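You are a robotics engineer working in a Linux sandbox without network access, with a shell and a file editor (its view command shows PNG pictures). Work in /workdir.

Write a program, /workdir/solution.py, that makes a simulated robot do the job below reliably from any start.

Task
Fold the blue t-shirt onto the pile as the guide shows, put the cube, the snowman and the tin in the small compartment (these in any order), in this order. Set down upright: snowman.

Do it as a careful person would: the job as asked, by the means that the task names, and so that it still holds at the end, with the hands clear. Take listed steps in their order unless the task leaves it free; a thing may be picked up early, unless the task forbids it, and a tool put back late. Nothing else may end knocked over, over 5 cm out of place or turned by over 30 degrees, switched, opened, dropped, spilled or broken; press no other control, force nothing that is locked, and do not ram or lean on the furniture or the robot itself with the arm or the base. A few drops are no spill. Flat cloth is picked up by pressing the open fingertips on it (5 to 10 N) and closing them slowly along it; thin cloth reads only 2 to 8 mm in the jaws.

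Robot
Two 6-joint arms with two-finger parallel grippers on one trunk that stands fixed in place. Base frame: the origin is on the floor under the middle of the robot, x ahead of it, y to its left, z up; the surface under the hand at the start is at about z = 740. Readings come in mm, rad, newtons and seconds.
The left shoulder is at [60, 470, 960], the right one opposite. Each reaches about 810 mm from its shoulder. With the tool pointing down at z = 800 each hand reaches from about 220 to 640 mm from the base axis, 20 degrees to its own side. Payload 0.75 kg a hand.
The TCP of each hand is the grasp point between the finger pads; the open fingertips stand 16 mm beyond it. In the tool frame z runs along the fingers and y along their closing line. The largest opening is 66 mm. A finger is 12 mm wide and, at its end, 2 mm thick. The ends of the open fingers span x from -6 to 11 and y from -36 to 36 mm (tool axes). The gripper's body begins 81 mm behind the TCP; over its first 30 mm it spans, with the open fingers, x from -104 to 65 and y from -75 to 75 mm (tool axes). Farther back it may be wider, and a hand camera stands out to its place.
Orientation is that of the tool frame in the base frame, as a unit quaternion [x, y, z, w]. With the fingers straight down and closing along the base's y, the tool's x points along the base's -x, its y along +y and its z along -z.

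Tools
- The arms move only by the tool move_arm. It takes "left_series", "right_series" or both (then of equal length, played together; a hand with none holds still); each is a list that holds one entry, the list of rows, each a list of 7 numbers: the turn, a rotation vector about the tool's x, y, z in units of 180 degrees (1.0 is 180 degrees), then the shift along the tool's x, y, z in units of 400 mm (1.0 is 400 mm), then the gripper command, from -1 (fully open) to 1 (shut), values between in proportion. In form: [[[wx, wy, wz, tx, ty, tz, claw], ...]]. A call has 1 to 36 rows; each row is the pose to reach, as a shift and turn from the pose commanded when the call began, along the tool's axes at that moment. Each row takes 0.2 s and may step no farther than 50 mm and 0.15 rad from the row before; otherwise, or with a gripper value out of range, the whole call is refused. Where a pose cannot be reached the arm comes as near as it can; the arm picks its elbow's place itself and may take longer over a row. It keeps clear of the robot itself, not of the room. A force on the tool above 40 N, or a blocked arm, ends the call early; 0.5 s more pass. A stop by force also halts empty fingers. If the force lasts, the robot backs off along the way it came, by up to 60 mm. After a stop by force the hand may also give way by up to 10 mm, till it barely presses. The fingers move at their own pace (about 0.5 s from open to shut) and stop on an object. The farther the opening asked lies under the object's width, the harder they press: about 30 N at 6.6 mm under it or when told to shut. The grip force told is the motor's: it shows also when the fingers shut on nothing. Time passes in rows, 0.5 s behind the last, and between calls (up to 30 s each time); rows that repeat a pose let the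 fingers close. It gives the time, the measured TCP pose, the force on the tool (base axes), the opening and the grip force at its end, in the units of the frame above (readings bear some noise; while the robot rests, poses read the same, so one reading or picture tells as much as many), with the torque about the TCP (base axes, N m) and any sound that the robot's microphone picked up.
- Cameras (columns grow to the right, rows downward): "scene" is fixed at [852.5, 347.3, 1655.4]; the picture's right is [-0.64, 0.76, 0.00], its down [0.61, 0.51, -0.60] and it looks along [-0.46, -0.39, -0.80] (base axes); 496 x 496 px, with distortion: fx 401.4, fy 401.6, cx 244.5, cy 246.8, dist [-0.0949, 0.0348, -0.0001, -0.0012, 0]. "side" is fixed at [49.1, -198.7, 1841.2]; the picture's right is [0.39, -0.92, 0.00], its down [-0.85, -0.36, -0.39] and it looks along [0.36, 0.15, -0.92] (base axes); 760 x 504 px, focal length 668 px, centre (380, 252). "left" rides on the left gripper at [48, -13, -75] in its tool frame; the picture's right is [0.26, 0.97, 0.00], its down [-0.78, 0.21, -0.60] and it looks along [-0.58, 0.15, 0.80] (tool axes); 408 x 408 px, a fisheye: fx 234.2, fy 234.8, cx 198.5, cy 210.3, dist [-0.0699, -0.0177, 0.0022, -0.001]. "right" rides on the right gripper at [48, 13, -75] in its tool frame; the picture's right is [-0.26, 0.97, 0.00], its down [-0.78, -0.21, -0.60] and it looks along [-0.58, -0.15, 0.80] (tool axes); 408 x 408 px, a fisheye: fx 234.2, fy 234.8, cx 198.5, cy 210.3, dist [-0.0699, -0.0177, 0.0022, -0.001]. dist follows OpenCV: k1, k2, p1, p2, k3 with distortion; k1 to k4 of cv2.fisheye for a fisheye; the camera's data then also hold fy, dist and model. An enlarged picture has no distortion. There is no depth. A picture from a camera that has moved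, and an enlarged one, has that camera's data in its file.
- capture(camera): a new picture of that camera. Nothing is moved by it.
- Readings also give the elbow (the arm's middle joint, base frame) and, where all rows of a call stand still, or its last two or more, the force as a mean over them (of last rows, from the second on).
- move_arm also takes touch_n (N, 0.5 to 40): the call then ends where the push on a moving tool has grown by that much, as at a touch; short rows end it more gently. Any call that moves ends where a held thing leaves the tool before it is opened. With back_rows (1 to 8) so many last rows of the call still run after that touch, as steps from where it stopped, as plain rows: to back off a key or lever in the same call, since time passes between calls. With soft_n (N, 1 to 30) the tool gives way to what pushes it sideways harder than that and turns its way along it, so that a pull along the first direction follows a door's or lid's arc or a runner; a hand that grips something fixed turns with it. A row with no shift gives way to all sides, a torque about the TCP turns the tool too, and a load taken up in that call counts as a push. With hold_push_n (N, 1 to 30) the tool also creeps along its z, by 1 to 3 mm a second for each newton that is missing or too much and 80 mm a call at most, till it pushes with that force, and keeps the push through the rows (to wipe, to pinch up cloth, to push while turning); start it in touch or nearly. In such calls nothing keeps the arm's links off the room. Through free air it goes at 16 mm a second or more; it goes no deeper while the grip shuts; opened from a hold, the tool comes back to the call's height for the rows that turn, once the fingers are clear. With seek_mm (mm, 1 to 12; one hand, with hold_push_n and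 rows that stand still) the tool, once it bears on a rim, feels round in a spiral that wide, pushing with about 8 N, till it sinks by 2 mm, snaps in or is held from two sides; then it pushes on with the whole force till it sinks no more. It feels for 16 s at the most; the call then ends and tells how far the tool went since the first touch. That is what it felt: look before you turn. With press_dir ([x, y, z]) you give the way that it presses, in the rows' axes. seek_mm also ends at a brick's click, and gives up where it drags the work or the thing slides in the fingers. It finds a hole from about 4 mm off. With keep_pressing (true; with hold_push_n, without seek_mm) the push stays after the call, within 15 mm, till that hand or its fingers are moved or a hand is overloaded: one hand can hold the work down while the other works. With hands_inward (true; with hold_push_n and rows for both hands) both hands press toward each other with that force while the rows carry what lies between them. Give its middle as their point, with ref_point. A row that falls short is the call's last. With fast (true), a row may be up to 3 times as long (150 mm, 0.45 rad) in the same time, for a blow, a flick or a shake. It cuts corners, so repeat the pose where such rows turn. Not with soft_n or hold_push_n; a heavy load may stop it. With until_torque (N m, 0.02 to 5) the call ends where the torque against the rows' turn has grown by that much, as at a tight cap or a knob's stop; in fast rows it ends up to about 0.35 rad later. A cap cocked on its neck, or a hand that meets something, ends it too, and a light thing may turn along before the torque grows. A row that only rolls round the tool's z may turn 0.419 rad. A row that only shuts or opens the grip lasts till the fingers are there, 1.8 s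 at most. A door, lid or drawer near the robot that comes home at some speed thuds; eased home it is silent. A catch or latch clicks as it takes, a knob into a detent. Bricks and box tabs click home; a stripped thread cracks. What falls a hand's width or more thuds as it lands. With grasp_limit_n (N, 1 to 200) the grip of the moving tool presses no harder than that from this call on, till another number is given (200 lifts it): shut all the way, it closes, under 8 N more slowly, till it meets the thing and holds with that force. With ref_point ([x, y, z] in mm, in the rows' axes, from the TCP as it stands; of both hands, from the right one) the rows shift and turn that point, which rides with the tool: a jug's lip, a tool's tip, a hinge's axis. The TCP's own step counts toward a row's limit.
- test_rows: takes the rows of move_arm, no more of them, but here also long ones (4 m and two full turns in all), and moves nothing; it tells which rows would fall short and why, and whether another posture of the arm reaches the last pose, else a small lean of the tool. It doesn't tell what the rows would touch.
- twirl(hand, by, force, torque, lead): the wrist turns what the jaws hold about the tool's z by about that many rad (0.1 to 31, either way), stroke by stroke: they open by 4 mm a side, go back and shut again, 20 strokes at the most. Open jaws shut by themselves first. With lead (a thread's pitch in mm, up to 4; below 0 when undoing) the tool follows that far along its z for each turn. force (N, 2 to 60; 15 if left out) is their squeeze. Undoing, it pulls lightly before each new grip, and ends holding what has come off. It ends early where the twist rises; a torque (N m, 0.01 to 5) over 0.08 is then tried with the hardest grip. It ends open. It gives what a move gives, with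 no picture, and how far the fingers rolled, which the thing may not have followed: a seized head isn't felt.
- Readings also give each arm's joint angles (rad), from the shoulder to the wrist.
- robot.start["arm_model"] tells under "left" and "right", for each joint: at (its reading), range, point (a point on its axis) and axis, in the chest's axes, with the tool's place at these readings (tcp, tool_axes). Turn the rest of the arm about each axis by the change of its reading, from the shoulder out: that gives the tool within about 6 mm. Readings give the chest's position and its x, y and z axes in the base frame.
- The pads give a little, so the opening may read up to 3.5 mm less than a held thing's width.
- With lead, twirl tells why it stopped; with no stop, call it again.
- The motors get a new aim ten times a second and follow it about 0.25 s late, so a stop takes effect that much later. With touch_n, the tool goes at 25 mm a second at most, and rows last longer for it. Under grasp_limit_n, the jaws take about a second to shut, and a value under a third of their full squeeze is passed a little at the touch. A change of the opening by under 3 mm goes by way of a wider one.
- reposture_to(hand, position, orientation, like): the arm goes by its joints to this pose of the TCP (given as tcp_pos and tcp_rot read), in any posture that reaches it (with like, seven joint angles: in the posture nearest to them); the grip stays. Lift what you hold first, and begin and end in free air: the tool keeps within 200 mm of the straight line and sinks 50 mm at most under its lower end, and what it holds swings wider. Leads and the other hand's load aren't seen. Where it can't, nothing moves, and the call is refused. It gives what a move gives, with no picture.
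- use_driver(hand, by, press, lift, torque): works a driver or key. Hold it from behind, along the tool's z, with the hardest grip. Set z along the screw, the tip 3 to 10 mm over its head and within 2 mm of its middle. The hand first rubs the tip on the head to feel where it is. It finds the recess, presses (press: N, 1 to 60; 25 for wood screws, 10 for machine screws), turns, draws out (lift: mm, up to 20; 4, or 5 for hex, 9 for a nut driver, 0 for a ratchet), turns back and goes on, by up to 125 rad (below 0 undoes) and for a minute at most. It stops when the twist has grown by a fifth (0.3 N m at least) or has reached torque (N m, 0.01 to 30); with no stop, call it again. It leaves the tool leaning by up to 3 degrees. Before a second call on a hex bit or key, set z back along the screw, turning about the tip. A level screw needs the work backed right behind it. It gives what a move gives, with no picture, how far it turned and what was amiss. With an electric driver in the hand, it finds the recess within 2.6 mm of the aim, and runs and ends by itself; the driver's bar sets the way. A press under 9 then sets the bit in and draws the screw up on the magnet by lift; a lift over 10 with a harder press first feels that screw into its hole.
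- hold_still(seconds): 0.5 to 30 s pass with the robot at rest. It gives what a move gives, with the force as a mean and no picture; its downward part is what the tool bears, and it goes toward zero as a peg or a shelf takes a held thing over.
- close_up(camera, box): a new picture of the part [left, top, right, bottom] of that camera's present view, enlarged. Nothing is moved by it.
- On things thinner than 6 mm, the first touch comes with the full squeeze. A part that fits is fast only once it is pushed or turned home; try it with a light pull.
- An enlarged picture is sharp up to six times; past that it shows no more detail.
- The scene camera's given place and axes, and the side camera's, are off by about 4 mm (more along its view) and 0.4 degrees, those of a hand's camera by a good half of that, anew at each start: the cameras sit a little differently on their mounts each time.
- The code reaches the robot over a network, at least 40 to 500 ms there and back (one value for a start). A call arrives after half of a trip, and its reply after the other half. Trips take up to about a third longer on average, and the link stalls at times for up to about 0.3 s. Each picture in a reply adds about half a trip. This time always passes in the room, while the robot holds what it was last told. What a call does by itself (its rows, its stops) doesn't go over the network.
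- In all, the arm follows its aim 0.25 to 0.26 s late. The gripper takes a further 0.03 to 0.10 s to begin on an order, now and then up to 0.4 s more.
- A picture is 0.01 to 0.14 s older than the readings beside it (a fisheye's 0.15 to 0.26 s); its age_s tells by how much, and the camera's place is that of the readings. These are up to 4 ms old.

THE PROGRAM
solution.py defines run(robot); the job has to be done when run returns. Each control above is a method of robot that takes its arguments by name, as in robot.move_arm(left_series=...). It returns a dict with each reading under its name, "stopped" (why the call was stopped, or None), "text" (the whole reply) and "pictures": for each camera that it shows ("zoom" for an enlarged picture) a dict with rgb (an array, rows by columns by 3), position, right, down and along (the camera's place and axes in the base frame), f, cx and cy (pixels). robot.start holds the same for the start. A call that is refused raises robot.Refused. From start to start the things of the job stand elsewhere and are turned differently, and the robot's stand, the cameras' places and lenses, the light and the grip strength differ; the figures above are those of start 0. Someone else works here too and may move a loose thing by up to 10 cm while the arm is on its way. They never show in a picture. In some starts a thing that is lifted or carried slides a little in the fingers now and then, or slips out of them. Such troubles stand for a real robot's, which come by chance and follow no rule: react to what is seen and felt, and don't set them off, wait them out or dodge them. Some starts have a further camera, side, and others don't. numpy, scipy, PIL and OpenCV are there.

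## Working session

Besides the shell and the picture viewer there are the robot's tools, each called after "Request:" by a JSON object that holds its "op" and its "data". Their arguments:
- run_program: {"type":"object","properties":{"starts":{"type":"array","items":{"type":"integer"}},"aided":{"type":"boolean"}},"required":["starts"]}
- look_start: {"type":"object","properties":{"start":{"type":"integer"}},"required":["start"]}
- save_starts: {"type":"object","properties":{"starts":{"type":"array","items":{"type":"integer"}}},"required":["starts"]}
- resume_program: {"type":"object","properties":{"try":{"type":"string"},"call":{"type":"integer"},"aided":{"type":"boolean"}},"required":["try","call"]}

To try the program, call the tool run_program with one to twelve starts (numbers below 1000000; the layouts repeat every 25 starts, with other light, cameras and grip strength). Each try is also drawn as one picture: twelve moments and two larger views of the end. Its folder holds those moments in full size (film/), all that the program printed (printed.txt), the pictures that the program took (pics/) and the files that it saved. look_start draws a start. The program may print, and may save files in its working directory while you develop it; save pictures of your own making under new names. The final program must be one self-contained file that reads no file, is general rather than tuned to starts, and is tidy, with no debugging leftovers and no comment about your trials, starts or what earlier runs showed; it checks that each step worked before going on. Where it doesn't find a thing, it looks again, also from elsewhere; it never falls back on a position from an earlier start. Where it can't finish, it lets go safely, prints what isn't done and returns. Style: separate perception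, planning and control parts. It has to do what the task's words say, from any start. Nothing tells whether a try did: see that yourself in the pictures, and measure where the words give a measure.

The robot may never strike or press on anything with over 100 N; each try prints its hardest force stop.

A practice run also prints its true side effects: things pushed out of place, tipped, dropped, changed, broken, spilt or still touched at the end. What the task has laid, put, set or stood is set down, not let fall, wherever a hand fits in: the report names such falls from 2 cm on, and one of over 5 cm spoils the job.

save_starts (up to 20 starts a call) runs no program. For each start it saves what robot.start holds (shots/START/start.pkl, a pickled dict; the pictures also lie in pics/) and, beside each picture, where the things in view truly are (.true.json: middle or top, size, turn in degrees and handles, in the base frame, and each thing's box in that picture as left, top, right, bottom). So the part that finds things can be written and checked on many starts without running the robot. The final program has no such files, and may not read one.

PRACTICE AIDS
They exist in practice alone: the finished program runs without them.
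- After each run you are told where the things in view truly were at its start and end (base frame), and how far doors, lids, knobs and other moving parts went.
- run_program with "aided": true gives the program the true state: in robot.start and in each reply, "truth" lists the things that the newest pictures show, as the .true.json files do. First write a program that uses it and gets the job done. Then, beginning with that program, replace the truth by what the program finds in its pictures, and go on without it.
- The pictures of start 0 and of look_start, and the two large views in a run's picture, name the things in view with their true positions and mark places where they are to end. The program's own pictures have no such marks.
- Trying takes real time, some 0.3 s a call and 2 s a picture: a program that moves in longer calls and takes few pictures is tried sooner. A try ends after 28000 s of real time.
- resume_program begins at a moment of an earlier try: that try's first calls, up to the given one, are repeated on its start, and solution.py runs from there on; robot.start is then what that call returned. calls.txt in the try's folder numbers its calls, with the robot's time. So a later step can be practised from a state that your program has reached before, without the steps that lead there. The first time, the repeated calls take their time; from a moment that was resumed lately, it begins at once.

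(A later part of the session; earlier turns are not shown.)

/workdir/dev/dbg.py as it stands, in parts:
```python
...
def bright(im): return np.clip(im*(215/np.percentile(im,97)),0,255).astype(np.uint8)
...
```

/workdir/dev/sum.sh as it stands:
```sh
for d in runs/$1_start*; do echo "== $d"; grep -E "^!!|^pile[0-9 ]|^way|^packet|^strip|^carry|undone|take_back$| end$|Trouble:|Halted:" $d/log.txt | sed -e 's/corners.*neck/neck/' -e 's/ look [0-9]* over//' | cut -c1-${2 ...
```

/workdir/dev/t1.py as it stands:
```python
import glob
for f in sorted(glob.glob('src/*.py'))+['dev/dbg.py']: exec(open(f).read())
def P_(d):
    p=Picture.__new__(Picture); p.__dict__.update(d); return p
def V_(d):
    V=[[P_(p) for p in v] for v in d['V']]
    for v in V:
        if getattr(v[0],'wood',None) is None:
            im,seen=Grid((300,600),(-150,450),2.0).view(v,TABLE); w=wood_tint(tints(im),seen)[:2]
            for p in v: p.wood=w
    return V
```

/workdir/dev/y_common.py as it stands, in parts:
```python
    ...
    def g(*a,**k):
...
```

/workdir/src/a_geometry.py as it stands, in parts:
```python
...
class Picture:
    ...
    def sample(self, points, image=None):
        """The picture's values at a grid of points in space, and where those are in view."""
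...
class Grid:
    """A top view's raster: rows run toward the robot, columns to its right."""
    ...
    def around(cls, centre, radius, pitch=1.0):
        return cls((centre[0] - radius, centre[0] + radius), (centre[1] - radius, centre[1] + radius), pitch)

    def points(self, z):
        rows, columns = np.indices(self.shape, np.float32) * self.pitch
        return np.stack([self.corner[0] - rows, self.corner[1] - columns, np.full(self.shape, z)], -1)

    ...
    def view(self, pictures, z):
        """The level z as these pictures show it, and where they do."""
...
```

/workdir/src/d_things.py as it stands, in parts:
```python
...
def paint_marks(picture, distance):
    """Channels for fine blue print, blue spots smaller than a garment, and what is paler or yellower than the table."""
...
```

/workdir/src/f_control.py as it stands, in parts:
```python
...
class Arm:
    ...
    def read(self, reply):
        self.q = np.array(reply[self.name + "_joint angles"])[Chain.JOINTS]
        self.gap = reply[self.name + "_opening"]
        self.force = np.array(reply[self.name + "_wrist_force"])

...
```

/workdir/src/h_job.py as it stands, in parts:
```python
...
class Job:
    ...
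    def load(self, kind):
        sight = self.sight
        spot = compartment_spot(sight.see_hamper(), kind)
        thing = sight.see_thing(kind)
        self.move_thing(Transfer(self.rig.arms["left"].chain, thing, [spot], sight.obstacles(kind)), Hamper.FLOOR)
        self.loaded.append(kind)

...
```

Request:
{"op": "run_program", "data": {"starts": [126,131,145,134,127,128,130,135,136,141,143,146], "aided": true}}

```text
start 126: the program ran to its end; ended at 1071 s after 490 calls; force stops 0; side effects: gt box was pushed out of place; picture: runs/026_start126/film.png
truly, at the start (base frame, mm): blue baby t-shirt middle [435.0, -105.0, 760.0], its own corners (two of the hem, then the upper outer ends) [[400.0, -70.0, 741.0], [429.0, -84.0, 742.0], [386.0, -56.0, 743.0], [447.0, -166.0, 741.0]], the middle of its top edge [464.0, -41.0, 742.0], 29% lying open; cube middle [404.0, 295.0, 758.0], turned 91.0 degrees; small compartment top [601.0, -447.0, 744.0], turned -116.0 degrees; snowman middle [294.0, 238.0, 771.0], turned -119.0 degrees; tin middle [444.0, 97.0, 752.0], turned 144.0 degrees; folded teal baby t-shirt middle [453.0, -381.0, 774.0], turned -114.0 degrees; folded red baby t-shirt middle [461.0, -384.0, 754.0], turned -117.0 degrees; brown gift hamper middle [499.0, -397.0, 752.0], turned -116.0 degrees
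truly, at the end (base frame, mm): blue baby t-shirt middle [482.0, 4.0, 796.0], its own corners (two of the hem, then the upper outer ends) [[411.0, -35.0, 791.0], [416.0, 48.0, 797.0], [464.0, -26.0, 794.0], [483.0, 20.0, 789.0]], the middle of its top edge [395.0, 12.0, 787.0], 28% lying open; cube middle [302.0, 5.0, 762.0], turned 89.0 degrees; small compartment top [306.0, -1.0, 744.0], turned 89.0 degrees; snowman middle [324.0, 394.0, 771.0], turned -90.0 degrees; tin middle [300.0, -61.0, 756.0], turned -167.0 degrees; brown gift hamper middle [420.0, -3.0, 752.0], turned 89.0 degrees; folded teal baby t-shirt middle [469.0, 1.0, 774.0], turned 90.0 degrees; folded red baby t-shirt middle [460.0, -2.0, 754.0], turned 87.0 degrees

start 131: the program ran to its end; ended at 698 s after 393 calls; force stops 0; side effects: none; picture: runs/026_start131/film.png
truly, at the start (base frame, mm): blue baby t-shirt middle [514.0, -40.0, 760.0], its own corners (two of the hem, then the upper outer ends) [[465.0, -35.0, 741.0], [496.0, -28.0, 742.0], [445.0, -32.0, 743.0], [560.0, -81.0, 741.0]], the middle of its top edge [498.0, 28.0, 742.0], 28% lying open; cube middle [564.0, 110.0, 758.0], turned 4.0 degrees; small compartment top [580.0, -464.0, 744.0], turned -86.0 degrees; snowman middle [416.0, 139.0, 771.0], turned -87.0 degrees; tin middle [500.0, 186.0, 752.0], turned -116.0 degrees; folded teal baby t-shirt middle [418.0, -481.0, 774.0], turned -85.0 degrees; folded red baby t-shirt middle [428.0, -474.0, 754.0], turned -87.0 degrees; brown gift hamper middle [466.0, -473.0, 752.0], turned -86.0 degrees
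truly, at the end (base frame, mm): blue baby t-shirt middle [406.0, -488.0, 795.0], its own corners (two of the hem, then the upper outer ends) [[464.0, -423.0, 791.0], [492.0, -539.0, 793.0], [410.0, -460.0, 794.0], [416.0, -485.0, 789.0]], the middle of its top edge [492.0, -486.0, 789.0], 30% lying open; cube middle [581.0, -474.0, 762.0], turned -176.0 degrees; small compartment top [577.0, -468.0, 744.0], turned -86.0 degrees; snowman middle [582.0, -534.0, 775.0], turned 142.0 degrees; tin middle [575.0, -407.0, 756.0], turned 103.0 degrees; folded teal baby t-shirt middle [416.0, -487.0, 774.0], turned -87.0 degrees; folded red baby t-shirt middle [426.0, -479.0, 754.0], turned -88.0 degrees; brown gift hamper middle [463.0, -475.0, 752.0], turned -86.0 degrees

start 145: the program ran to its end; ended at 814 s after 481 calls; force stops 0; side effects: gt tee is still touched; picture: runs/026_start145/film.png
truly, at the start (base frame, mm): blue baby t-shirt middle [393.0, -76.0, 760.0], its own corners (two of the hem, then the upper outer ends) [[347.0, -58.0, 741.0], [379.0, -59.0, 742.0], [329.0, -50.0, 743.0], [428.0, -127.0, 741.0]], the middle of its top edge [395.0, -6.0, 742.0], 28% lying open; cube middle [380.0, 339.0, 758.0], turned -122.0 degrees; small compartment top [647.0, -418.0, 744.0], turned -94.0 degrees; snowman middle [547.0, 331.0, 771.0], turned 51.0 degrees; tin middle [518.0, 245.0, 752.0], turned -132.0 degrees; folded teal baby t-shirt middle [484.0, -412.0, 774.0], turned -93.0 degrees; folded red baby t-shirt middle [493.0, -412.0, 754.0], turned -96.0 degrees; brown gift hamper middle [533.0, -410.0, 752.0], turned -94.0 degrees
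truly, at the end (base frame, mm): blue baby t-shirt middle [421.0, -139.0, 809.0], its own corners (two of the hem, then the upper outer ends) [[460.0, -198.0, 742.0], [415.0, -26.0, 742.0], [368.0, 9.0, 742.0], [438.0, -239.0, 914.0]], the middle of its top edge [379.0, -194.0, 780.0], 33% lying open; cube middle [380.0, 339.0, 758.0], turned -122.0 degrees; small compartment top [647.0, -418.0, 744.0], turned -94.0 degrees; snowman middle [547.0, 331.0, 771.0], turned 51.0 degrees; tin middle [485.0, 419.0, 752.0], turned -108.0 degrees; folded teal baby t-shirt middle [484.0, -412.0, 774.0], turned -93.0 degrees; folded red baby t-shirt middle [493.0, -412.0, 754.0], turned -96.0 degrees; brown gift hamper middle [533.0, -410.0, 752.0], turned -94.0 degrees; folding guide middle [750.0, 15.0, 873.0], turned -93.0 degrees

start 134: the program ran to its end; ended at 687 s after 392 calls; force stops 0; side effects: none; picture: runs/026_start134/film.png
truly, at the start (base frame, mm): blue baby t-shirt middle [491.0, -120.0, 760.0], its own corners (two of the hem, then the upper outer ends) [[442.0, -114.0, 741.0], [473.0, -108.0, 742.0], [422.0, -110.0, 743.0], [536.0, -163.0, 741.0]], the middle of its top edge [476.0, -52.0, 742.0], 28% lying open; cube middle [445.0, 156.0, 758.0], turned -149.0 degrees; small compartment top [546.0, -454.0, 744.0], turned -88.0 degrees; snowman middle [395.0, 307.0, 771.0], turned 127.0 degrees; tin middle [602.0, 177.0, 752.0], turned -142.0 degrees; folded teal baby t-shirt middle [384.0, -465.0, 774.0], turned -87.0 degrees; folded red baby t-shirt middle [393.0, -460.0, 754.0], turned -89.0 degrees; brown gift hamper middle [432.0, -458.0, 752.0], turned -88.0 degrees
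truly, at the end (base frame, mm): blue baby t-shirt middle [377.0, -479.0, 797.0], its own corners (two of the hem, then the upper outer ends) [[440.0, -467.0, 791.0], [439.0, -526.0, 793.0], [357.0, -472.0, 805.0], [355.0, -459.0, 791.0]], the middle of its top edge [460.0, -489.0, 786.0], 27% lying open; cube middle [548.0, -445.0, 762.0], turned 95.0 degrees; small compartment top [545.0, -460.0, 744.0], turned -87.0 degrees; snowman middle [549.0, -510.0, 775.0], turned -18.0 degrees; tin middle [540.0, -392.0, 756.0], turned 69.0 degrees; folded teal baby t-shirt middle [382.0, -473.0, 774.0], turned -87.0 degrees; folded red baby t-shirt middle [392.0, -467.0, 754.0], turned -89.0 degrees; brown gift hamper middle [431.0, -465.0, 752.0], turned -87.0 degrees

start 127: the program ran to its end; ended at 655 s after 397 calls; force stops 0; side effects: none; picture: runs/026_start127/film.png
truly, at the start (base frame, mm): blue baby t-shirt middle [510.0, -116.0, 760.0], its own corners (two of the hem, then the upper outer ends) [[462.0, -107.0, 741.0], [494.0, -102.0, 742.0], [442.0, -103.0, 743.0], [554.0, -160.0, 741.0]], the middle of its top edge [499.0, -47.0, 742.0], 28% lying open; cube middle [433.0, 159.0, 758.0], turned 166.0 degrees; small compartment top [606.0, -390.0, 744.0], turned -88.0 degrees; snowman middle [462.0, 319.0, 771.0], turned 121.0 degrees; tin middle [561.0, 71.0, 752.0], turned 70.0 degrees; folded teal baby t-shirt middle [444.0, -402.0, 774.0], turned -86.0 degrees; folded red baby t-shirt middle [453.0, -396.0, 754.0], turned -89.0 degrees; brown gift hamper middle [492.0, -395.0, 752.0], turned -88.0 degrees
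truly, at the end (base frame, mm): blue baby t-shirt middle [431.0, -406.0, 796.0], its own corners (two of the hem, then the upper outer ends) [[501.0, -339.0, 794.0], [486.0, -433.0, 790.0], [445.0, -389.0, 797.0], [453.0, -393.0, 789.0]], the middle of its top edge [515.0, -408.0, 786.0], 29% lying open; cube middle [607.0, -390.0, 762.0], turned 3.0 degrees; small compartment top [603.0, -384.0, 744.0], turned -88.0 degrees; snowman middle [606.0, -453.0, 775.0], turned -42.0 degrees; tin middle [598.0, -324.0, 756.0], turned -61.0 degrees; folded teal baby t-shirt middle [441.0, -396.0, 774.0], turned -87.0 degrees; folded red baby t-shirt middle [451.0, -390.0, 754.0], turned -89.0 degrees; brown gift hamper middle [489.0, -388.0, 752.0], turned -88.0 degrees

start 128: the program ran to its end; ended at 621 s after 386 calls; force stops 0; side effects: none; picture: runs/026_start128/film.png
truly, at the start (base frame, mm): blue baby t-shirt middle [404.0, -33.0, 760.0], its own corners (two of the hem, then the upper outer ends) [[361.0, -9.0, 741.0], [392.0, -15.0, 742.0], [343.0, 1.0, 743.0], [432.0, -88.0, 741.0]], the middle of its top edge [414.0, 36.0, 742.0], 28% lying open; cube middle [403.0, 265.0, 758.0], turned 93.0 degrees; small compartment top [555.0, -360.0, 744.0], turned -85.0 degrees; snowman middle [402.0, 355.0, 771.0], turned 91.0 degrees; tin middle [314.0, 231.0, 752.0], turned 147.0 degrees
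truly, at the end (base frame, mm): blue baby t-shirt middle [381.0, -375.0, 795.0], its own corners (two of the hem, then the upper outer ends) [[434.0, -325.0, 790.0], [455.0, -442.0, 794.0], [382.0, -352.0, 793.0], [378.0, -385.0, 789.0]], the middle of its top edge [466.0, -363.0, 792.0], 30% lying open; cube middle [557.0, -367.0, 762.0], turned -84.0 degrees; small compartment top [553.0, -359.0, 744.0], turned -84.0 degrees; snowman middle [562.0, -424.0, 775.0], turned -68.0 degrees; tin middle [547.0, -293.0, 756.0], turned -27.0 degrees; folded teal baby t-shirt middle [392.0, -379.0, 774.0], turned -82.0 degrees; folded red baby t-shirt middle [402.0, -370.0, 754.0], turned -85.0 degrees; brown gift hamper middle [439.0, -372.0, 752.0], turned -84.0 degrees

start 130: the program ran to its end; ended at 766 s after 428 calls; force stops 0; side effects: none; picture: runs/026_start130/film.png
truly, at the start (base frame, mm): blue baby t-shirt middle [485.0, -51.0, 760.0], its own corners (two of the hem, then the upper outer ends) [[440.0, -30.0, 741.0], [472.0, -34.0, 742.0], [422.0, -22.0, 743.0], [516.0, -105.0, 741.0]], the middle of its top edge [491.0, 18.0, 742.0], 28% lying open; cube middle [298.0, 136.0, 758.0], turned 11.0 degrees; small compartment top [580.0, -380.0, 744.0], turned -80.0 degrees; snowman middle [566.0, 354.0, 771.0], turned 39.0 degrees; tin middle [531.0, 209.0, 752.0], turned -26.0 degrees; folded teal baby t-shirt middle [421.0, -413.0, 774.0], turned -79.0 degrees; folded red baby t-shirt middle [430.0, -402.0, 754.0], turned -81.0 degrees; brown gift hamper middle [468.0, -399.0, 752.0], turned -80.0 degrees
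truly, at the end (base frame, mm): blue baby t-shirt middle [397.0, -407.0, 797.0], its own corners (two of the hem, then the upper outer ends) [[461.0, -345.0, 793.0], [463.0, -437.0, 789.0], [396.0, -443.0, 789.0], [366.0, -386.0, 789.0]], the middle of its top edge [491.0, -402.0, 786.0], 30% lying open; cube middle [578.0, -384.0, 762.0], turned -80.0 degrees; small compartment top [576.0, -379.0, 744.0], turned -80.0 degrees; snowman middle [590.0, -443.0, 775.0], turned -116.0 degrees; tin middle [568.0, -320.0, 756.0], turned -162.0 degrees; folded teal baby t-shirt middle [418.0, -414.0, 774.0], turned -79.0 degrees; folded red baby t-shirt middle [426.0, -402.0, 754.0], turned -81.0 degrees; brown gift hamper middle [464.0, -399.0, 752.0], turned -80.0 degrees

start 135: the program ran to its end; ended at 2317 s after 1282 calls; force stops 0; side effects: none; picture: runs/026_start135/film.png
truly, at the start (base frame, mm): blue baby t-shirt middle [427.0, -124.0, 760.0], its own corners (two of the hem, then the upper outer ends) [[386.0, -97.0, 741.0], [417.0, -105.0, 742.0], [370.0, -86.0, 743.0], [450.0, -182.0, 741.0]], the middle of its top edge [444.0, -57.0, 742.0], 28% lying open; cube middle [530.0, 238.0, 758.0], turned 173.0 degrees; small compartment top [573.0, -389.0, 744.0], turned -94.0 degrees; snowman middle [594.0, 25.0, 771.0], turned -3.0 degrees; tin middle [321.0, 318.0, 752.0], turned -135.0 degrees; folded teal baby t-shirt middle [411.0, -383.0, 774.0], turned -93.0 degrees; folded red baby t-shirt middle [419.0, -383.0, 754.0], turned -95.0 degrees
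truly, at the end (base frame, mm): blue baby t-shirt middle [427.0, -124.0, 760.0], its own corners (two of the hem, then the upper outer ends) [[386.0, -97.0, 741.0], [417.0, -105.0, 742.0], [370.0, -86.0, 743.0], [450.0, -182.0, 741.0]], the middle of its top edge [444.0, -57.0, 742.0], 28% lying open; cube middle [542.0, 392.0, 758.0], turned 171.0 degrees; small compartment top [573.0, -389.0, 744.0], turned -94.0 degrees; snowman middle [571.0, 95.0, 757.0], turned 57.0 degrees; tin middle [321.0, 318.0, 752.0], turned -135.0 degrees; folded teal baby t-shirt middle [411.0, -383.0, 774.0], turned -93.0 degrees; brown gift hamper middle [459.0, -381.0, 752.0], turned -94.0 degrees; folded red baby t-shirt middle [419.0, -383.0, 754.0], turned -95.0 degrees; folding guide middle [792.0, -119.0, 873.0], turned -76.0 degrees

start 136: the program ran to its end; ended at 910 s after 534 calls; force stops 0; side effects: none; picture: runs/026_start136/film.png
truly, at the start (base frame, mm): blue baby t-shirt middle [391.0, -52.0, 760.0], its own corners (two of the hem, then the upper outer ends) [[342.0, -50.0, 741.0], [372.0, -41.0, 742.0], [322.0, -49.0, 743.0], [441.0, -90.0, 741.0]], the middle of its top edge [370.0, 14.0, 742.0], 28% lying open; cube middle [342.0, 267.0, 758.0], turned -87.0 degrees; small compartment top [623.0, -281.0, 744.0], turned -86.0 degrees; snowman middle [344.0, 181.0, 771.0], turned -175.0 degrees; tin middle [524.0, 141.0, 752.0], turned 18.0 degrees; folded teal baby t-shirt middle [462.0, -298.0, 774.0], turned -84.0 degrees; folded red baby t-shirt middle [472.0, -291.0, 754.0], turned -87.0 degrees; brown gift hamper middle [510.0, -289.0, 752.0], turned -86.0 degrees; folding guide middle [721.0, 67.0, 873.0], turned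 -90.0 degrees
truly, at the end (base frame, mm): blue baby t-shirt middle [446.0, -296.0, 796.0], its own corners (two of the hem, then the upper outer ends) [[498.0, -255.0, 793.0], [520.0, -347.0, 794.0], [464.0, -273.0, 801.0], [462.0, -322.0, 789.0]], the middle of its top edge [536.0, -293.0, 786.0], 28% lying open; cube middle [624.0, -280.0, 762.0], turned 95.0 degrees; small compartment top [621.0, -275.0, 744.0], turned -85.0 degrees; snowman middle [625.0, -342.0, 775.0], turned 59.0 degrees; tin middle [616.0, -209.0, 756.0], turned -130.0 degrees; folded teal baby t-shirt middle [461.0, -293.0, 774.0], turned -84.0 degrees; folded red baby t-shirt middle [470.0, -286.0, 754.0], turned -87.0 degrees; brown gift hamper middle [507.0, -284.0, 752.0], turned -85.0 degrees

start 141: the program ran to its end; ended at 1044 s after 599 calls; force stops 0; side effects: none; picture: runs/026_start141/film.png
truly, at the start (base frame, mm): blue baby t-shirt middle [493.0, -101.0, 760.0], its own corners (two of the hem, then the upper outer ends) [[447.0, -82.0, 741.0], [479.0, -84.0, 742.0], [429.0, -75.0, 743.0], [528.0, -152.0, 741.0]], the middle of its top edge [495.0, -31.0, 742.0], 28% lying open; cube middle [282.0, 168.0, 758.0], turned -54.0 degrees; small compartment top [583.0, -357.0, 744.0], turned -80.0 degrees; snowman middle [314.0, 95.0, 771.0], turned 157.0 degrees; tin middle [318.0, -21.0, 752.0], turned 170.0 degrees; folded teal baby t-shirt middle [424.0, -390.0, 774.0], turned -79.0 degrees; folded red baby t-shirt middle [433.0, -379.0, 754.0], turned -81.0 degrees; brown gift hamper middle [471.0, -377.0, 752.0], turned -80.0 degrees
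truly, at the end (base frame, mm): blue baby t-shirt middle [416.0, -400.0, 795.0], its own corners (two of the hem, then the upper outer ends) [[474.0, -335.0, 793.0], [480.0, -445.0, 793.0], [439.0, -366.0, 794.0], [425.0, -399.0, 789.0]], the middle of its top edge [504.0, -397.0, 788.0], 32% lying open; cube middle [586.0, -361.0, 762.0], turned -170.0 degrees; small compartment top [579.0, -358.0, 744.0], turned -80.0 degrees; snowman middle [591.0, -423.0, 775.0], turned 49.0 degrees; tin middle [572.0, -297.0, 756.0], turned 66.0 degrees; folded teal baby t-shirt middle [423.0, -394.0, 774.0], turned -79.0 degrees; folded red baby t-shirt middle [431.0, -383.0, 754.0], turned -81.0 degrees; brown gift hamper middle [467.0, -378.0, 752.0], turned -80.0 degrees

start 143: the program ran to its end; ended at 675 s after 404 calls; force stops 0; side effects: none; picture: runs/026_start143/film.png
truly, at the start (base frame, mm): blue baby t-shirt middle [415.0, -122.0, 760.0], its own corners (two of the hem, then the upper outer ends) [[369.0, -104.0, 741.0], [401.0, -105.0, 742.0], [351.0, -96.0, 743.0], [450.0, -173.0, 741.0]], the middle of its top edge [417.0, -52.0, 742.0], 28% lying open; cube middle [301.0, -15.0, 758.0], turned -137.0 degrees; small compartment top [552.0, -501.0, 744.0], turned -112.0 degrees; snowman middle [425.0, 163.0, 771.0], turned -175.0 degrees; tin middle [493.0, 85.0, 752.0], turned -63.0 degrees; folded teal baby t-shirt middle [400.0, -446.0, 774.0], turned -110.0 degrees; folded red baby t-shirt middle [408.0, -451.0, 754.0], turned -113.0 degrees; brown gift hamper middle [447.0, -459.0, 752.0], turned -112.0 degrees
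truly, at the end (base frame, mm): blue baby t-shirt middle [393.0, -451.0, 796.0], its own corners (two of the hem, then the upper outer ends) [[473.0, -440.0, 795.0], [415.0, -521.0, 794.0], [427.0, -428.0, 796.0], [414.0, -467.0, 789.0]], the middle of its top edge [475.0, -489.0, 785.0], 30% lying open; cube middle [555.0, -503.0, 762.0], turned 68.0 degrees; small compartment top [552.0, -497.0, 744.0], turned -112.0 degrees; snowman middle [529.0, -561.0, 775.0], turned 31.0 degrees; tin middle [577.0, -442.0, 756.0], turned 149.0 degrees; folded teal baby t-shirt middle [400.0, -441.0, 774.0], turned -111.0 degrees; folded red baby t-shirt middle [408.0, -445.0, 754.0], turned -114.0 degrees; brown gift hamper middle [446.0, -454.0, 752.0], turned -112.0 degrees

start 146: the program ran to its end; ended at 683 s after 394 calls; force stops 0; side effects: none; picture: runs/026_start146/film.png
truly, at the start (base frame, mm): blue baby t-shirt middle [389.0, -43.0, 760.0], its own corners (two of the hem, then the upper outer ends) [[340.0, -39.0, 741.0], [371.0, -31.0, 742.0], [320.0, -37.0, 743.0], [437.0, -82.0, 741.0]], the middle of its top edge [371.0, 25.0, 742.0], 28% lying open; cube middle [561.0, 305.0, 758.0], turned -175.0 degrees; small compartment top [621.0, -287.0, 744.0], turned -69.0 degrees; snowman middle [325.0, 228.0, 771.0], turned 10.0 degrees; tin middle [344.0, 148.0, 752.0], turned 173.0 degrees
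truly, at the end (base frame, mm): blue baby t-shirt middle [459.0, -360.0, 796.0], its own corners (two of the hem, then the upper outer ends) [[497.0, -268.0, 798.0], [526.0, -380.0, 789.0], [465.0, -327.0, 801.0], [441.0, -342.0, 789.0]], the middle of its top edge [550.0, -336.0, 786.0], 31% lying open; cube middle [623.0, -291.0, 762.0], turned 20.0 degrees; small compartment top [619.0, -284.0, 744.0], turned -69.0 degrees; snowman middle [645.0, -345.0, 775.0], turned -105.0 degrees; tin middle [599.0, -224.0, 756.0], turned 65.0 degrees; folded teal baby t-shirt middle [469.0, -348.0, 774.0], turned -68.0 degrees; folded red baby t-shirt middle [475.0, -336.0, 754.0], turned -70.0 degrees; brown gift hamper middle [512.0, -325.0, 752.0], turned -69.0 degrees
```

```bash
cd /workdir; sh dev/sum.sh 026 190
```

```text
== runs/026_start126
[175 t=341.0 real=462] take_back
corner r; cuff r; 
!! drag_out: Trouble('the blue t-shirt is not in sight')
corner l; 
!! drag_out: Trouble('the blue t-shirt is not in sight')
corner r; folded shoulders r l; far cuff r; sleeves l r; folded shoulders r l; 
strip [144, 142, 139, 140, 141, 139, 141, 146] 335
packet [174, 166]
packet [175, 165]
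carry hem [-70, 73] ends [-52, 55] reach [115, 173] open [46, 42]
pile0 [1, 4, -9, -9] angle -3 fill 0.88 [] top 815.0 neck [74, -12]
pile strict 16 []
!! load: RuntimeError('too many rounds')
[490 t=1069.7 real=3308] end
== runs/026_start127
!! pick_up: Trouble('the fingers missed the cube')
[174 t=247.9 real=363] take_back
corner r; shoulders r l; 
strip [132, 133, 133, 133, 137, 139, 147, 160] 337
packet [177, 169]
packet [176, 170]
carry hem [-66, 66] ends [-48, 48] reach [116, 172] open [54, 53]
pile0 [-1, 9, -8, -10] angle 0 fill 0.89 [] top 817.0 neck [71, -18]
pile strict 16 []
undone []
[397 t=655.1 real=1647] end
== runs/026_start128
!! pick_up: Trouble('the fingers missed the cube')
[164 t=223.6 real=333] take_back
corner r; folded shoulders r l; 
strip [151, 149, 146, 142, 140, 141, 142, 144] 343
packet [182, 181]
packet [182, 182]
carry hem [-74, 76] ends [-56, 58] reach [122, 178] open [48, 52]
pile0 [-1, 2, -1, 13] angle -5 fill 0.87 [] top 815.0 neck [75, 6]
pile strict 16 []
undone []
[386 t=621.4 real=1733] end
== runs/026_start130
[145 t=230.7 real=325] take_back
corner r; shoulders r l; shoulders r l; cuff l; folded shoulders r l; 
strip [140, 142, 144, 146, 146, 145, 147, 151] 343
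packet [183, 170]
packet [185, 171]
carry hem [-68, 74] ends [-50, 56] reach [121, 178] open [55, 41]
pile0 [3, -5, -5, 9] angle -3 fill 0.87 [] top 816.0 neck [74, -3]
pile strict 16 []
undone []
[428 t=765.8 real=2108] end
== runs/026_start131
[168 t=262.9 real=371] take_back
corner r; shoulders r l; 
strip [147, 147, 146, 146, 145, 145, 148, 152] 341
packet [174, 176]
packet [176, 174]
carry hem [-82, 64] ends [-62, 46] reach [110, 171] open [40, 56]
pile0 [-2, 7, -6, 4] angle 2 fill 0.86 [] top 815.0 neck [76, -2]
pile strict 16 []
undone []
[393 t=698.2 real=1826] end
== runs/026_start134
[149 t=225.3 real=328] take_back
corner r; shoulders r l; shoulders r l; 
strip [140, 142, 143, 144, 144, 143, 147, 155] 338
packet [184, 170]
packet [186, 169]
carry hem [-69, 71] ends [-51, 53] reach [123, 179] open [47, 47]
pile0 [-8, 11, 1, -4] angle -4 fill 0.84 [] top 819.0 neck [75, -19]
pile strict 16 []
undone []
[392 t=686.8 real=1866] end
== runs/026_start135
!! pick_up: Trouble('the fingers missed the snowman')
!! park: Trouble('the snowman is not in sight')
!! park: Trouble('the snowman is not in sight')
!! park: Trouble('the snowman is not in sight')
!! park: Trouble('the snowman is not in sight')
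!! park: Trouble('the snowman is not in sight')
!! park: Trouble('the snowman is not in sight')
!! park: Trouble('the snowman is not in sight')
!! park: Trouble('the snowman is not in sight')
!! park: RuntimeError('too many rounds')
[1282 t=2316.1 real=3305] end
== runs/026_start136
[179 t=271.1 real=380] take_back
corner r; folded shoulders r l; 
strip [134, 134, 135, 136, 136, 135, 137, 139] 339
!! play: Halted("left hand out of reach, approached as far as the arm can: row 1 (row 1: the arm would meet the robot's body; short by 14.0 mm and 0.017 rad)")
!! fold: Trouble("the t-shirt does not lie folded to the pile's size")
[290 t=449.6 real=1271] take_back
corner l; 
!! drag_out: Trouble('the blue t-shirt is not in sight')
corner r; shoulders r l; 
strip [135, 135, 132, 129, 134, 134, 139, 141] 338
packet [179, 165]
packet [177, 167]
carry hem [-62, 73] ends [-44, 55] reach [113, 171] open [49, 44]
pile0 [4, 5, -9, -2] angle -6 fill 0.86 [] top 815.0 neck [75, -9]
pile strict 19 []
undone []
[534 t=910.3 real=2696] end
== runs/026_start141
[176 t=268.5 real=366] take_back
corner r; folded shoulders r l; 
strip [151, 151, 149, 148, 148, 146, 147, 151] 343
packet [174, 186]
packet [174, 187]
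carry hem [-76, 75] ends [-58, 57] reach [118, 170] open [47, 57]
pile0 [5, 10, -8, 19] angle -3 fill 0.8 ["it is not of the pile's size", 'it is not square'] top 815.0 neck [70, -4]
pile strict 16 ["it reaches past the pile's edge", "it is not of the pile's size", 'it is not square']
[321 t=520.0 real=1456] take_back
corner r; cuff r; 
!! drag_out: Trouble('the blue t-shirt is not in sight')
corner l; shoulders r l; 
strip [142, 142, 140, 138, 140, 141, 145, 150] 340
packet [178, 173]
packet [180, 173]
carry hem [-70, 71] ends [-52, 53] reach [116, 175] open [48, 50]
pile1 [0, 10, 0, -4] angle -2 fill 0.85 [] top 817.0 neck [77, -20]
pile strict 19 []
undone []
[599 t=1044.1 real=3242] end
== runs/026_start143
[162 t=240.5 real=340] take_back
corner r; shoulders r l; shoulders r l; 
strip [138, 137, 139, 140, 143, 143, 145, 151] 345
packet [180, 166]
packet [180, 167]
carry hem [-70, 67] ends [-52, 49] reach [126, 176] open [44, 52]
pile0 [-8, 9, 0, -10] angle 0 fill 0.86 [] top 817.0 neck [86, -18]
pile strict 16 []
undone []
[404 t=675.5 real=1814] end
== runs/026_start145
[136 t=184.5 real=288] take_back
corner r; cuff l; folded shoulders r l; 
!! play: Halted('the left hand lost its hold')
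corner r; sleeves l r; folded shoulders r l; shoulders r l; 
strip [108, 139, 117, 120, 124, 125, 137, 146] 328
!! play: Halted('the right hand lost its hold')
!! fold: Trouble("the t-shirt does not lie folded to the pile's size")
[365 t=577.5 real=2223] take_back
corner l; 
!! drag_out: Trouble('the blue t-shirt is not in sight')
corner r; folded shoulders r l; cuff r; cuff r; 
!! drag_out: RuntimeError('too many rounds')
[481 t=813.6 real=3340] end
== runs/026_start146
[175 t=275.4 real=407] take_back
corner r; folded shoulders r l; 
strip [150, 149, 150, 148, 149, 149, 149, 152] 342
packet [179, 174]
packet [179, 173]
carry hem [-71, 78] ends [-53, 58] reach [119, 174] open [51, 40]
pile0 [0, 10, -7, 1] angle 2 fill 0.85 [] top 815.0 neck [79, -19]
pile strict 16 []
undone []
[394 t=682.5 real=1796] end
```

```bash
cd /workdir; sed -n 1,45p runs/026_start135/log.txt | cut -c1-220; grep -n -B8 -A8 "missed the cube" runs/026_start12[78]/log.txt | cut -c1-200
```

```text
edge 188.0 near 285 guide [706, -147, 14] offset [0, 0, 0]
[84 t=121.8 real=154] top0 look3 area=26069 hem=[[386, -97, 741], [417, -105, 742]] sl=[[370, -86, 743], [450, -182, 741]] neck=[444, -57, 742] open=0.28 top=795.0
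[88 t=129.7 real=164] hamper look4 [456, -381, -4] c=0.29 true=([459, -381, 752], -94.0, 0)
  tin look5 r=230 [322, 316, 0] s=0.93 true=([321, 318, 752], -135.0, 0)
  cube look5 r=230 [532, 237, 82] s=0.75 true=([530, 238, 758], 173.0, 0)
  snowman look5 r=230 [596, 24, 0] s=0.77 true=([594, 25, 771], -3.0, 0)
  tin look6 r=45 [322, 319, 0] s=1.00 true=([321, 318, 752], -135.0, 0)
  cube look6 r=230 [532, 237, 82] s=0.75 true=([530, 238, 758], 173.0, 0)
  snowman look6 r=230 [596, 24, 0] s=0.77 true=([594, 25, 771], -3.0, 0)
  snowman look7 r=45 [596, 24, 0] s=1.10 true=([594, 25, 771], -3.0, 0)
  cube look7 r=230 [532, 237, 82] s=0.75 true=([530, 238, 758], 173.0, 0)
  cube look8 r=45 [532, 238, 82] s=1.15 true=([530, 238, 758], 173.0, 0)
[103 t=160.6 real=256] park
  tin look9 r=45 [323, 318, 0] s=0.99 true=([321, 318, 752], -135.0, 0)
[106 t=164.4 real=260] park
  cube look10 r=45 [532, 238, 82] s=1.13 true=([530, 238, 758], 173.0, 0)
  cube look12 r=45 [530, 238, 82] s=1.13 true=([530, 238, 758], 173.0, 0)
plan cube cost=4 lean=0 yaw=-8->-9 goal=[541, 391, 740]
[118 t=185.0 real=280] picked cube | l aim=[530, 238, 755] d=[-1.8, 1.8, -1.3] rot=[0.0, -0.1, -0.2] F=[-1, 1, 3] gap=35.1 q=[27, 47, 73, -2, 59, 20]
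[122 t=193.8 real=287] set
  cube look13 r=45 [544, 392, 80] s=1.19 true=([542, 392, 758], 171.0, 0)
[125 t=196.3 real=291] park
  snowman look14 r=45 [594, 24, 0] s=1.10 true=([594, 25, 771], -3.0, 0)
  snowman look16 r=45 [594, 25, 0] s=1.10 true=([594, 25, 771], -3.0, 0)
plan snowman cost=38 lean=45 yaw=-45->-57 goal=[421, 391, 740]
!! pick_up: Trouble('the fingers missed the snowman')
[138 t=219.8 real=314] free_hands
[139 t=221.8 real=315] park
  snowman look17 r=45 [573, 78, 0] s=0.32 true=([571, 95, 757], 57.0, 101)
  tin look18 r=230 [562, 99, 0] s=0.59 true=([321, 318, 752], -135.0, 0)
  cube look18 r=230 [582, 80, 45] s=0.63 true=([542, 392, 758], 171.0, 0)
  tin look19 r=45 [565, 102, 0] s=0.60 true=([321, 318, 752], -135.0, 0)
  cube look19 r=45 [584, 82, 47] s=0.70 true=([542, 392, 758], 171.0, 0)
  snowman look19 r=45 [560, 106, 0] s=0.30 true=([571, 95, 757], 57.0, 101)
  tin look19 r=230 [556, 110, 0] s=0.51 true=([321, 318, 752], -135.0, 0)
  tin look20 r=45 [562, 100, 0] s=0.58 true=([321, 318, 752], -135.0, 0)
  cube look20 r=45 [581, 80, 41] s=0.63 true=([542, 392, 758], 171.0, 0)
  snowman look20 r=45 [560, 105, 0] s=0.31 true=([571, 95, 757], 57.0, 101)
  tin look21 r=45 [560, 99, 0] s=0.60 true=([321, 318, 752], -135.0, 0)
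  cube look21 r=45 [582, 84, 49] s=0.68 true=([542, 392, 758], 171.0, 0)
  snowman look21 r=45 [559, 107, 0] s=0.30 true=([571, 95, 757], 57.0, 101)
  tin look22 r=45 [798, 96, 0] s=0.35 true=([321, 318, 752], -135.0, 0)
  tin look23 r=45 [663, 62, 0] s=0.32 true=([321, 318, 752], -135.0, 0)
  tin look24 r=230 [558, 110, 0] s=0.46 true=([321, 318, 752], -135.0, 0)
  cube look24 r=230 [544, 390, 80] s=0.85 true=([542, 392, 758], 171.0, 0)
runs/026_start127/log.txt-11-  tin look7 r=230 [558, 74, 0] s=0.74 true=([561, 71, 752], 70.0, 0)
runs/026_start127/log.txt-12-  tin look8 r=45 [559, 71, 0] s=1.00 true=([561, 71, 752], 70.0, 0)
runs/026_start127/log.txt-13-[107 t=146.6 real=247] park
runs/026_start127/log.txt-14-  snowman look9 r=45 [460, 320, 0] s=1.13 true=([462, 319, 771], 121.0, 0)
runs/026_start127/log.txt-15-[110 t=149.9 real=250] park
runs/026_start127/log.txt-16-  cube look10 r=45 [432, 160, 75] s=1.39 true=([433, 159, 758], 166.0, 0)
runs/026_start127/log.txt-17-  cube look12 r=45 [433, 160, 75] s=1.40 true=([433, 159, 758], 166.0, 0)
runs/026_start127/log.txt-18-plan cube cost=19 lean=0 yaw=-15->-9 goal=[541, 391, 740]
runs/026_start127/log.txt:19:!! pick_up: Trouble('the fingers missed the cube')
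runs/026_start127/log.txt-20-[123 t=169.6 real=270] free_hands
runs/026_start127/log.txt-21-[124 t=171.4 real=272] park
runs/026_start127/log.txt-22-  tin look14 r=230 [282, 185, 0] s=0.34 true=([561, 71, 752], 70.0, 0)
runs/026_start127/log.txt-23-  cube look14 r=230 [415, 68, 78] s=1.18 true=([416, 67, 758], 170.0, 0)
runs/026_start127/log.txt-24-  snowman look14 r=230 [537, -53, 0] s=0.66 true=([462, 319, 771], 121.0, 0)
runs/026_start127/log.txt-25-  cube look15 r=45 [416, 68, 80] s=1.39 true=([416, 67, 758], 170.0, 0)
runs/026_start127/log.txt-26-  cube look17 r=45 [416, 67, 79] s=1.41 true=([416, 67, 758], 170.0, 0)
runs/026_start127/log.txt-27-plan cube cost=22 lean=0 yaw=-11->-9 goal=[541, 391, 740]
--
runs/026_start128/log.txt-18-[120 t=165.5 real=267] set
runs/026_start128/log.txt-19-  tin look13 r=45 [328, 454, 0] s=1.00 true=([333, 449, 752], -171.0, 0)
runs/026_start128/log.txt-20-[123 t=167.7 real=269] park
runs/026_start128/log.txt-21-  snowman look14 r=45 [397, 360, 0] s=1.14 true=([402, 355, 771], 91.0, 0)
runs/026_start128/log.txt-22-[126 t=170.2 real=272] park
runs/026_start128/log.txt-23-  cube look15 r=45 [400, 270, 4] s=1.32 true=([403, 265, 758], 93.0, 0)
runs/026_start128/log.txt-24-  cube look17 r=45 [400, 270, 4] s=1.33 true=([403, 265, 758], 93.0, 0)
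runs/026_start128/log.txt-25-plan cube cost=18 lean=0 yaw=4->-10 goal=[511, 391, 740]
runs/026_start128/log.txt:26:!! pick_up: Trouble('the fingers missed the cube')
runs/026_start128/log.txt-27-[139 t=188.8 real=291] free_hands
runs/026_start128/log.txt-28-[140 t=190.8 real=292] park
runs/026_start128/log.txt-29-  cube look19 r=230 [328, 314, 126] s=0.68 true=([331, 309, 758], 98.0, 0)
runs/026_start128/log.txt-30-  cube look20 r=45 [328, 314, 10] s=1.29 true=([331, 309, 758], 98.0, 0)
runs/026_start128/log.txt-31-[156 t=207.3 real=316] hamper look21 [443, -360, 5] c=0.31 true=([441, -369, 752], -85.0, 0)
runs/026_start128/log.txt-32-[156 t=207.3 real=316] move_hamper
runs/026_start128/log.txt-33-[161 t=219.6 real=328] slid [443, -394, 5]
runs/026_start128/log.txt-34-[164 t=223.6 real=333] hamper look22 [438, -391, 6] c=0.29 true=([437, -401, 752], -85.0, 0)
```

```bash
cd /workdir; grep -n -B12 -A8 "robot's body" runs/026_start136/log.txt | cut -c1-330; grep -n -B10 -A5 "lost its hold" runs/026_start145/log.txt | cut -c1-330
```

```text
53-[225 t=357.3 real=907] pinch yaw68/lean0 yaw-73/lean0 | r aim=[378, -144, 742] d=[-0.2, -3.4, -1.9] rot=[-0.2, 0.1, -0.9] F=[4, 4, 1] gap=2.2 q=[46, 38, 94, -3, 50, -20] | l aim=[357, 133, 742] d=[3.7, 3.6, 0.2] rot=[0.0, 0.0, 0.9] F=[4, -4, 0] gap=2.2 q=[50, 38, 95, -3, 46, -28]
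54-[231 t=364.5 real=949] stretch 314
55-[239 t=373.5 real=985] top3 look28 area=91855 hem=[[277, -130, 748], [269, 128, 745]] sl=[[520, 211, 744], [537, -192, 748]] neck=[603, 16, 742] open=0.99 top=755.0
56-hem ([275, 1, 2, 253, 341], [4305, 4364], np.False_)
57-fold_in left cuff_fold_steps 72.0 hem side 128
58-[242 t=381.4 real=1000] pinch yaw2/lean22 | l aim=[495, 178, 742] d=[1.1, 6.7, -1.7] rot=[0.9, -0.1, 0.4] F=[-5, 5, 6] gap=3.0 q=[27, 44, 87, 25, 41, 4]
59-[250 t=390.3 real=1043] top4 look29 area=65932 hem=[[277, -130, 748], [280, 44, 748]] sl=[[545, -55, 757], [537, -192, 748]] neck=[604, 15, 742] open=0.72 top=766.0
60-fold_in right cuff_fold_steps 80.0 hem side 128
61-[253 t=398.3 real=1060] pinch yaw2/lean22 | r aim=[520, -162, 742] d=[3.6, -8.0, -2.1] rot=[-0.5, -0.1, -0.2] F=[-7, -4, 6] gap=1.9 q=[26, 50, 74, 23, 52, 10]
62-[261 t=407.2 real=1121] top5 look30 area=45497 hem=[[274, -61, 747], [280, 44, 748]] sl=[[545, -55, 755], [531, 38, 763]] neck=[604, 15, 742] open=0.51 top=766.0
63-strip [134, 134, 135, 136, 136, 135, 137, 139] 339
64-[265 t=418.4 real=1152] pinch yaw54/lean35 yaw-51/lean30 | r aim=[583, -42, 747] d=[3.2, -4.3, 0.2] rot=[-0.2, 0.1, -0.4] F=[9, 4, 0] gap=2.2 q=[36, 60, 56, 16, 34, -30] | l aim=[587, 59, 746] d=[3.1, 5.4, 2.1] rot=[0.2, 0.2, 0.5] F=[8, -4, 2] gap=1.5 q=[37, 60, 55, 10, 36, -27]
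65:!! play: Halted("left hand out of reach, approached as far as the arm can: row 1 (row 1: the arm would meet the robot's body; short by 14.0 mm and 0.017 rad)")
66-[269 t=426.7 real=1223] free_hands
67-[277 t=433.2 real=1252] top6 look31 area=22410 hem=[[268, -64, 753], [290, 48, 745]] sl=[[311, -57, 758], [323, -12, 745]] neck=[253, -9, 742] open=0.29 top=777.0
68-!! fold: Trouble("the t-shirt does not lie folded to the pile's size")
69-[277 t=433.2 real=1252] free_hands
70-[277 t=433.2 real=1252] park
71-  cube look32 r=45 [328, 392, 163] s=1.11 true=([329, 390, 758], -107.0, 0)
72-[281 t=440.5 real=1259] park
73-  snowman look33 r=45 [454, 392, 0] s=1.10 true=([454, 388, 771], -142.0, 0)
39-[179 t=276.6 real=804] pinch yaw-24/lean20 | l aim=[336, 155, 745] d=[-4.3, -2.1, -0.5] rot=[0.1, 0.4, 0.1] F=[-2, 0, 8] gap=7.8 q=[55, 27, 120, -32, 17, 64]
40-trailing [377, 28] True
41-[185 t=290.0 real=917] lay_by_sleeves
42-[188 t=296.9 real=986] pinch yaw7/lean10 | r aim=[390, 30, 743] d=[-2.0, -0.9, -1.2] rot=[-0.1, 0.5, -0.2] F=[0, -3, 8] gap=3.2 q=[61, 61, 48, -12, 64, 58]
43-[192 t=302.7 real=1051] stretch 311
44-[200 t=312.5 real=1121] top3 look22 area=57972 hem=[[530, -118, 751], [527, 116, 744]] sl=[[375, 148, 741], [378, -186, 745]] neck=[429, 20, 747] open=0.61 top=780.0
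45-hem ([535, 2, 183, 253, 214], [2220, 1585], np.False_)
46-way: folded shoulders r l
47-[200 t=312.5 real=1121] lay_by_shoulders
48-[204 t=323.2 real=1155] pinch yaw73/lean0 yaw-68/lean0 | r aim=[391, -142, 742] d=[1.9, -3.6, 0.4] rot=[0.1, -0.1, -1.0] F=[5, 4, 0] gap=2.2 q=[46, 40, 91, -4, 48, -25] | l aim=[349, 127, 742] d=[4.7, 1.6, 3.0] rot=[-0.4, -0.2, 0.8] F=[5, -2, 3] gap=1.6 q=[50, 37, 96, 0, 45, -13]
49:!! play: Halted('the left hand lost its hold')
50-[206 t=327.2 real=1182] free_hands
51-[216 t=340.5 real=1244] top4 look23 area=33651 hem=[[513, -64, 746], [345, -83, 742]] sl=[[376, -63, 749], [408, -139, 744]] neck=[495, 20, 757] open=0.38 top=789.0
52-way: corner r
53-[216 t=340.5 real=1244] lay_by_corner
54-[220 t=351.7 real=1275] pinch yaw104/lean20 | r aim=[426, -126, 745] d=[-3.3, -2.8, -2.2] rot=[-0.6, 0.3, 0.7] F=[-2, 0, 6] gap=2.5 q=[37, 42, 90, 23, 43, -84]
--
81-[307 t=492.2 real=1975] pinch yaw-2/lean22 | l aim=[513, 176, 742] d=[3.9, 7.0, -0.3] rot=[1.0, -0.3, 0.7] F=[-5, 4, 6] gap=1.8 q=[25, 47, 79, 26, 46, 11]
82-[315 t=501.0 real=2011] top9 look30 area=71095 hem=[[274, -107, 743], [332, 119, 746]] sl=[[538, -36, 762], [507, -177, 741]] neck=[610, -10, 742] open=0.76 top=770.0
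83-fold_in left hem_fold_steps 72.0 hem side 109
84-[318 t=508.7 real=2026] pinch yaw-2/lean15 | l aim=[338, 91, 742] d=[3.0, 3.0, 0.9] rot=[0.8, 0.2, 0.6] F=[-2, 6, 7] gap=2.3 q=[49, 36, 101, 17, 33, 38]
85-[326 t=516.2 real=2051] top10 look31 area=71718 hem=[[272, -123, 743], [273, 48, 765]] sl=[[522, -27, 759], [511, -179, 741]] neck=[597, 3, 742] open=0.77 top=765.0
86-fold_in right cuff_fold_steps 69.7 hem side 138
87-[329 t=523.9 real=2067] pinch yaw-2/lean22 | r aim=[491, -157, 742] d=[4.6, -6.2, 0.0] rot=[-0.2, 0.1, -0.7] F=[-4, -4, 8] gap=2.2 q=[29, 45, 84, 24, 41, 14]
88-[337 t=532.8 real=2103] top11 look32 area=42506 hem=[[311, -63, 752], [273, 48, 765]] sl=[[520, -16, 758], [548, 45, 779]] neck=[597, 3, 742] open=0.48 top=780.0
89-strip [108, 139, 117, 120, 124, 125, 137, 146] 328
90-[341 t=543.6 real=2124] pinch yaw59/lean35 yaw-61/lean25 | r aim=[574, -43, 747] d=[2.7, -5.7, 2.1] rot=[-0.5, 0.1, -0.5] F=[8, 4, 1] gap=1.6 q=[36, 58, 59, 20, 31, -38] | l aim=[564, 66, 745] d=[4.1, 6.9, 1.3] rot=[0.4, 0.1, 1.0] F=[7, -4, 3] gap=2.8 q=[35, 59, 55, 14, 43, -29]
91:!! play: Halted('the right hand lost its hold')
92-[345 t=556.3 real=2196] free_hands
93-[352 t=561.5 real=2205] top12 look33 area=34987 hem=[[309, -54, 751], [262, 52, 765]] sl=[[485, 4, 783], [458, 28, 773]] neck=[515, 61, 745] open=0.39 top=805.0
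94-!! fold: Trouble("the t-shirt does not lie folded to the pile's size")
95-[352 t=561.5 real=2205] free_hands
96-[352 t=561.5 real=2205] park
```

```bash
cd /workdir; cat > /tmp/v.py <<'EOF'
exec(open('dev/t1.py').read())
ims=[]
for k in (16,17,19,20):
    L=pickle.load(open(f'runs/026_start135/look{k:03d}.pkl','rb')); p=V_(L)[0][0]
    im=cv2.resize(bright(p.rgb),(400,400)); g=Grid.around((575,80),80,0.4); top=bright(g.view([p],757)[0])
    m=(paint_marks(p,250)[...,:3]*255).astype(np.uint8); mt=p.sample(g.points(757),m)[0]
    ims.append(np.vstack([im,top,mt])); print(p.position,p.rgb.shape,L['things']['snowman'])
cv2.imwrite('tmp/m.png',np.hstack(ims)[...,::-1])
EOF
python3 /tmp/v.py; sed -n 128,142p runs/026_start135/calls.txt | cut -c1-200
```

```text
[479.06579031 106.35255901 991.66592772] (408, 408, 3) {'name': 'snowman', 'centre': [594.0, 25.0, 771.0], 'size': [40.0, 40.0, 62.0], 'yaw': -3.0, 'tilt': 0, 'foot_top_z': [740.0, 802.0]}
[481.34759036 106.39097585 992.7358734 ] (408, 408, 3) {'name': 'snowman', 'centre': [571.0, 95.0, 757.0], 'size': [40.0, 40.0, 62.0], 'yaw': 57.0, 'tilt': 101, 'foot_top_z': [724.0, 789.0]}
[488.61102323 136.70283674 992.9732605 ] (408, 408, 3) {'name': 'snowman', 'centre': [571.0, 95.0, 757.0], 'size': [40.0, 40.0, 62.0], 'yaw': 57.0, 'tilt': 101, 'foot_top_z': [724.0, 789.0]}
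[476.74035437 152.81565055 989.52537997] (408, 408, 3) {'name': 'snowman', 'centre': [571.0, 95.0, 757.0], 'size': [40.0, 40.0, 62.0], 'yaw': 57.0, 'tilt': 101, 'foot_top_z': [724.0, 789.0]}
128 201.0 s close_up
129 204.4 s move_arm
130 205.6 s hold_still
131 205.8 s close_up
132 208.9 s move_arm
133 210.1 s hold_still
134 210.5 s close_up
135 213.2 s move_arm
136 214.8 s move_arm
137 217.8 s move_arm
138 219.8 s move_arm
139 221.8 s move_arm
140 223.5 s move_arm
141 224.7 s hold_still
142 225.0 s close_up
```

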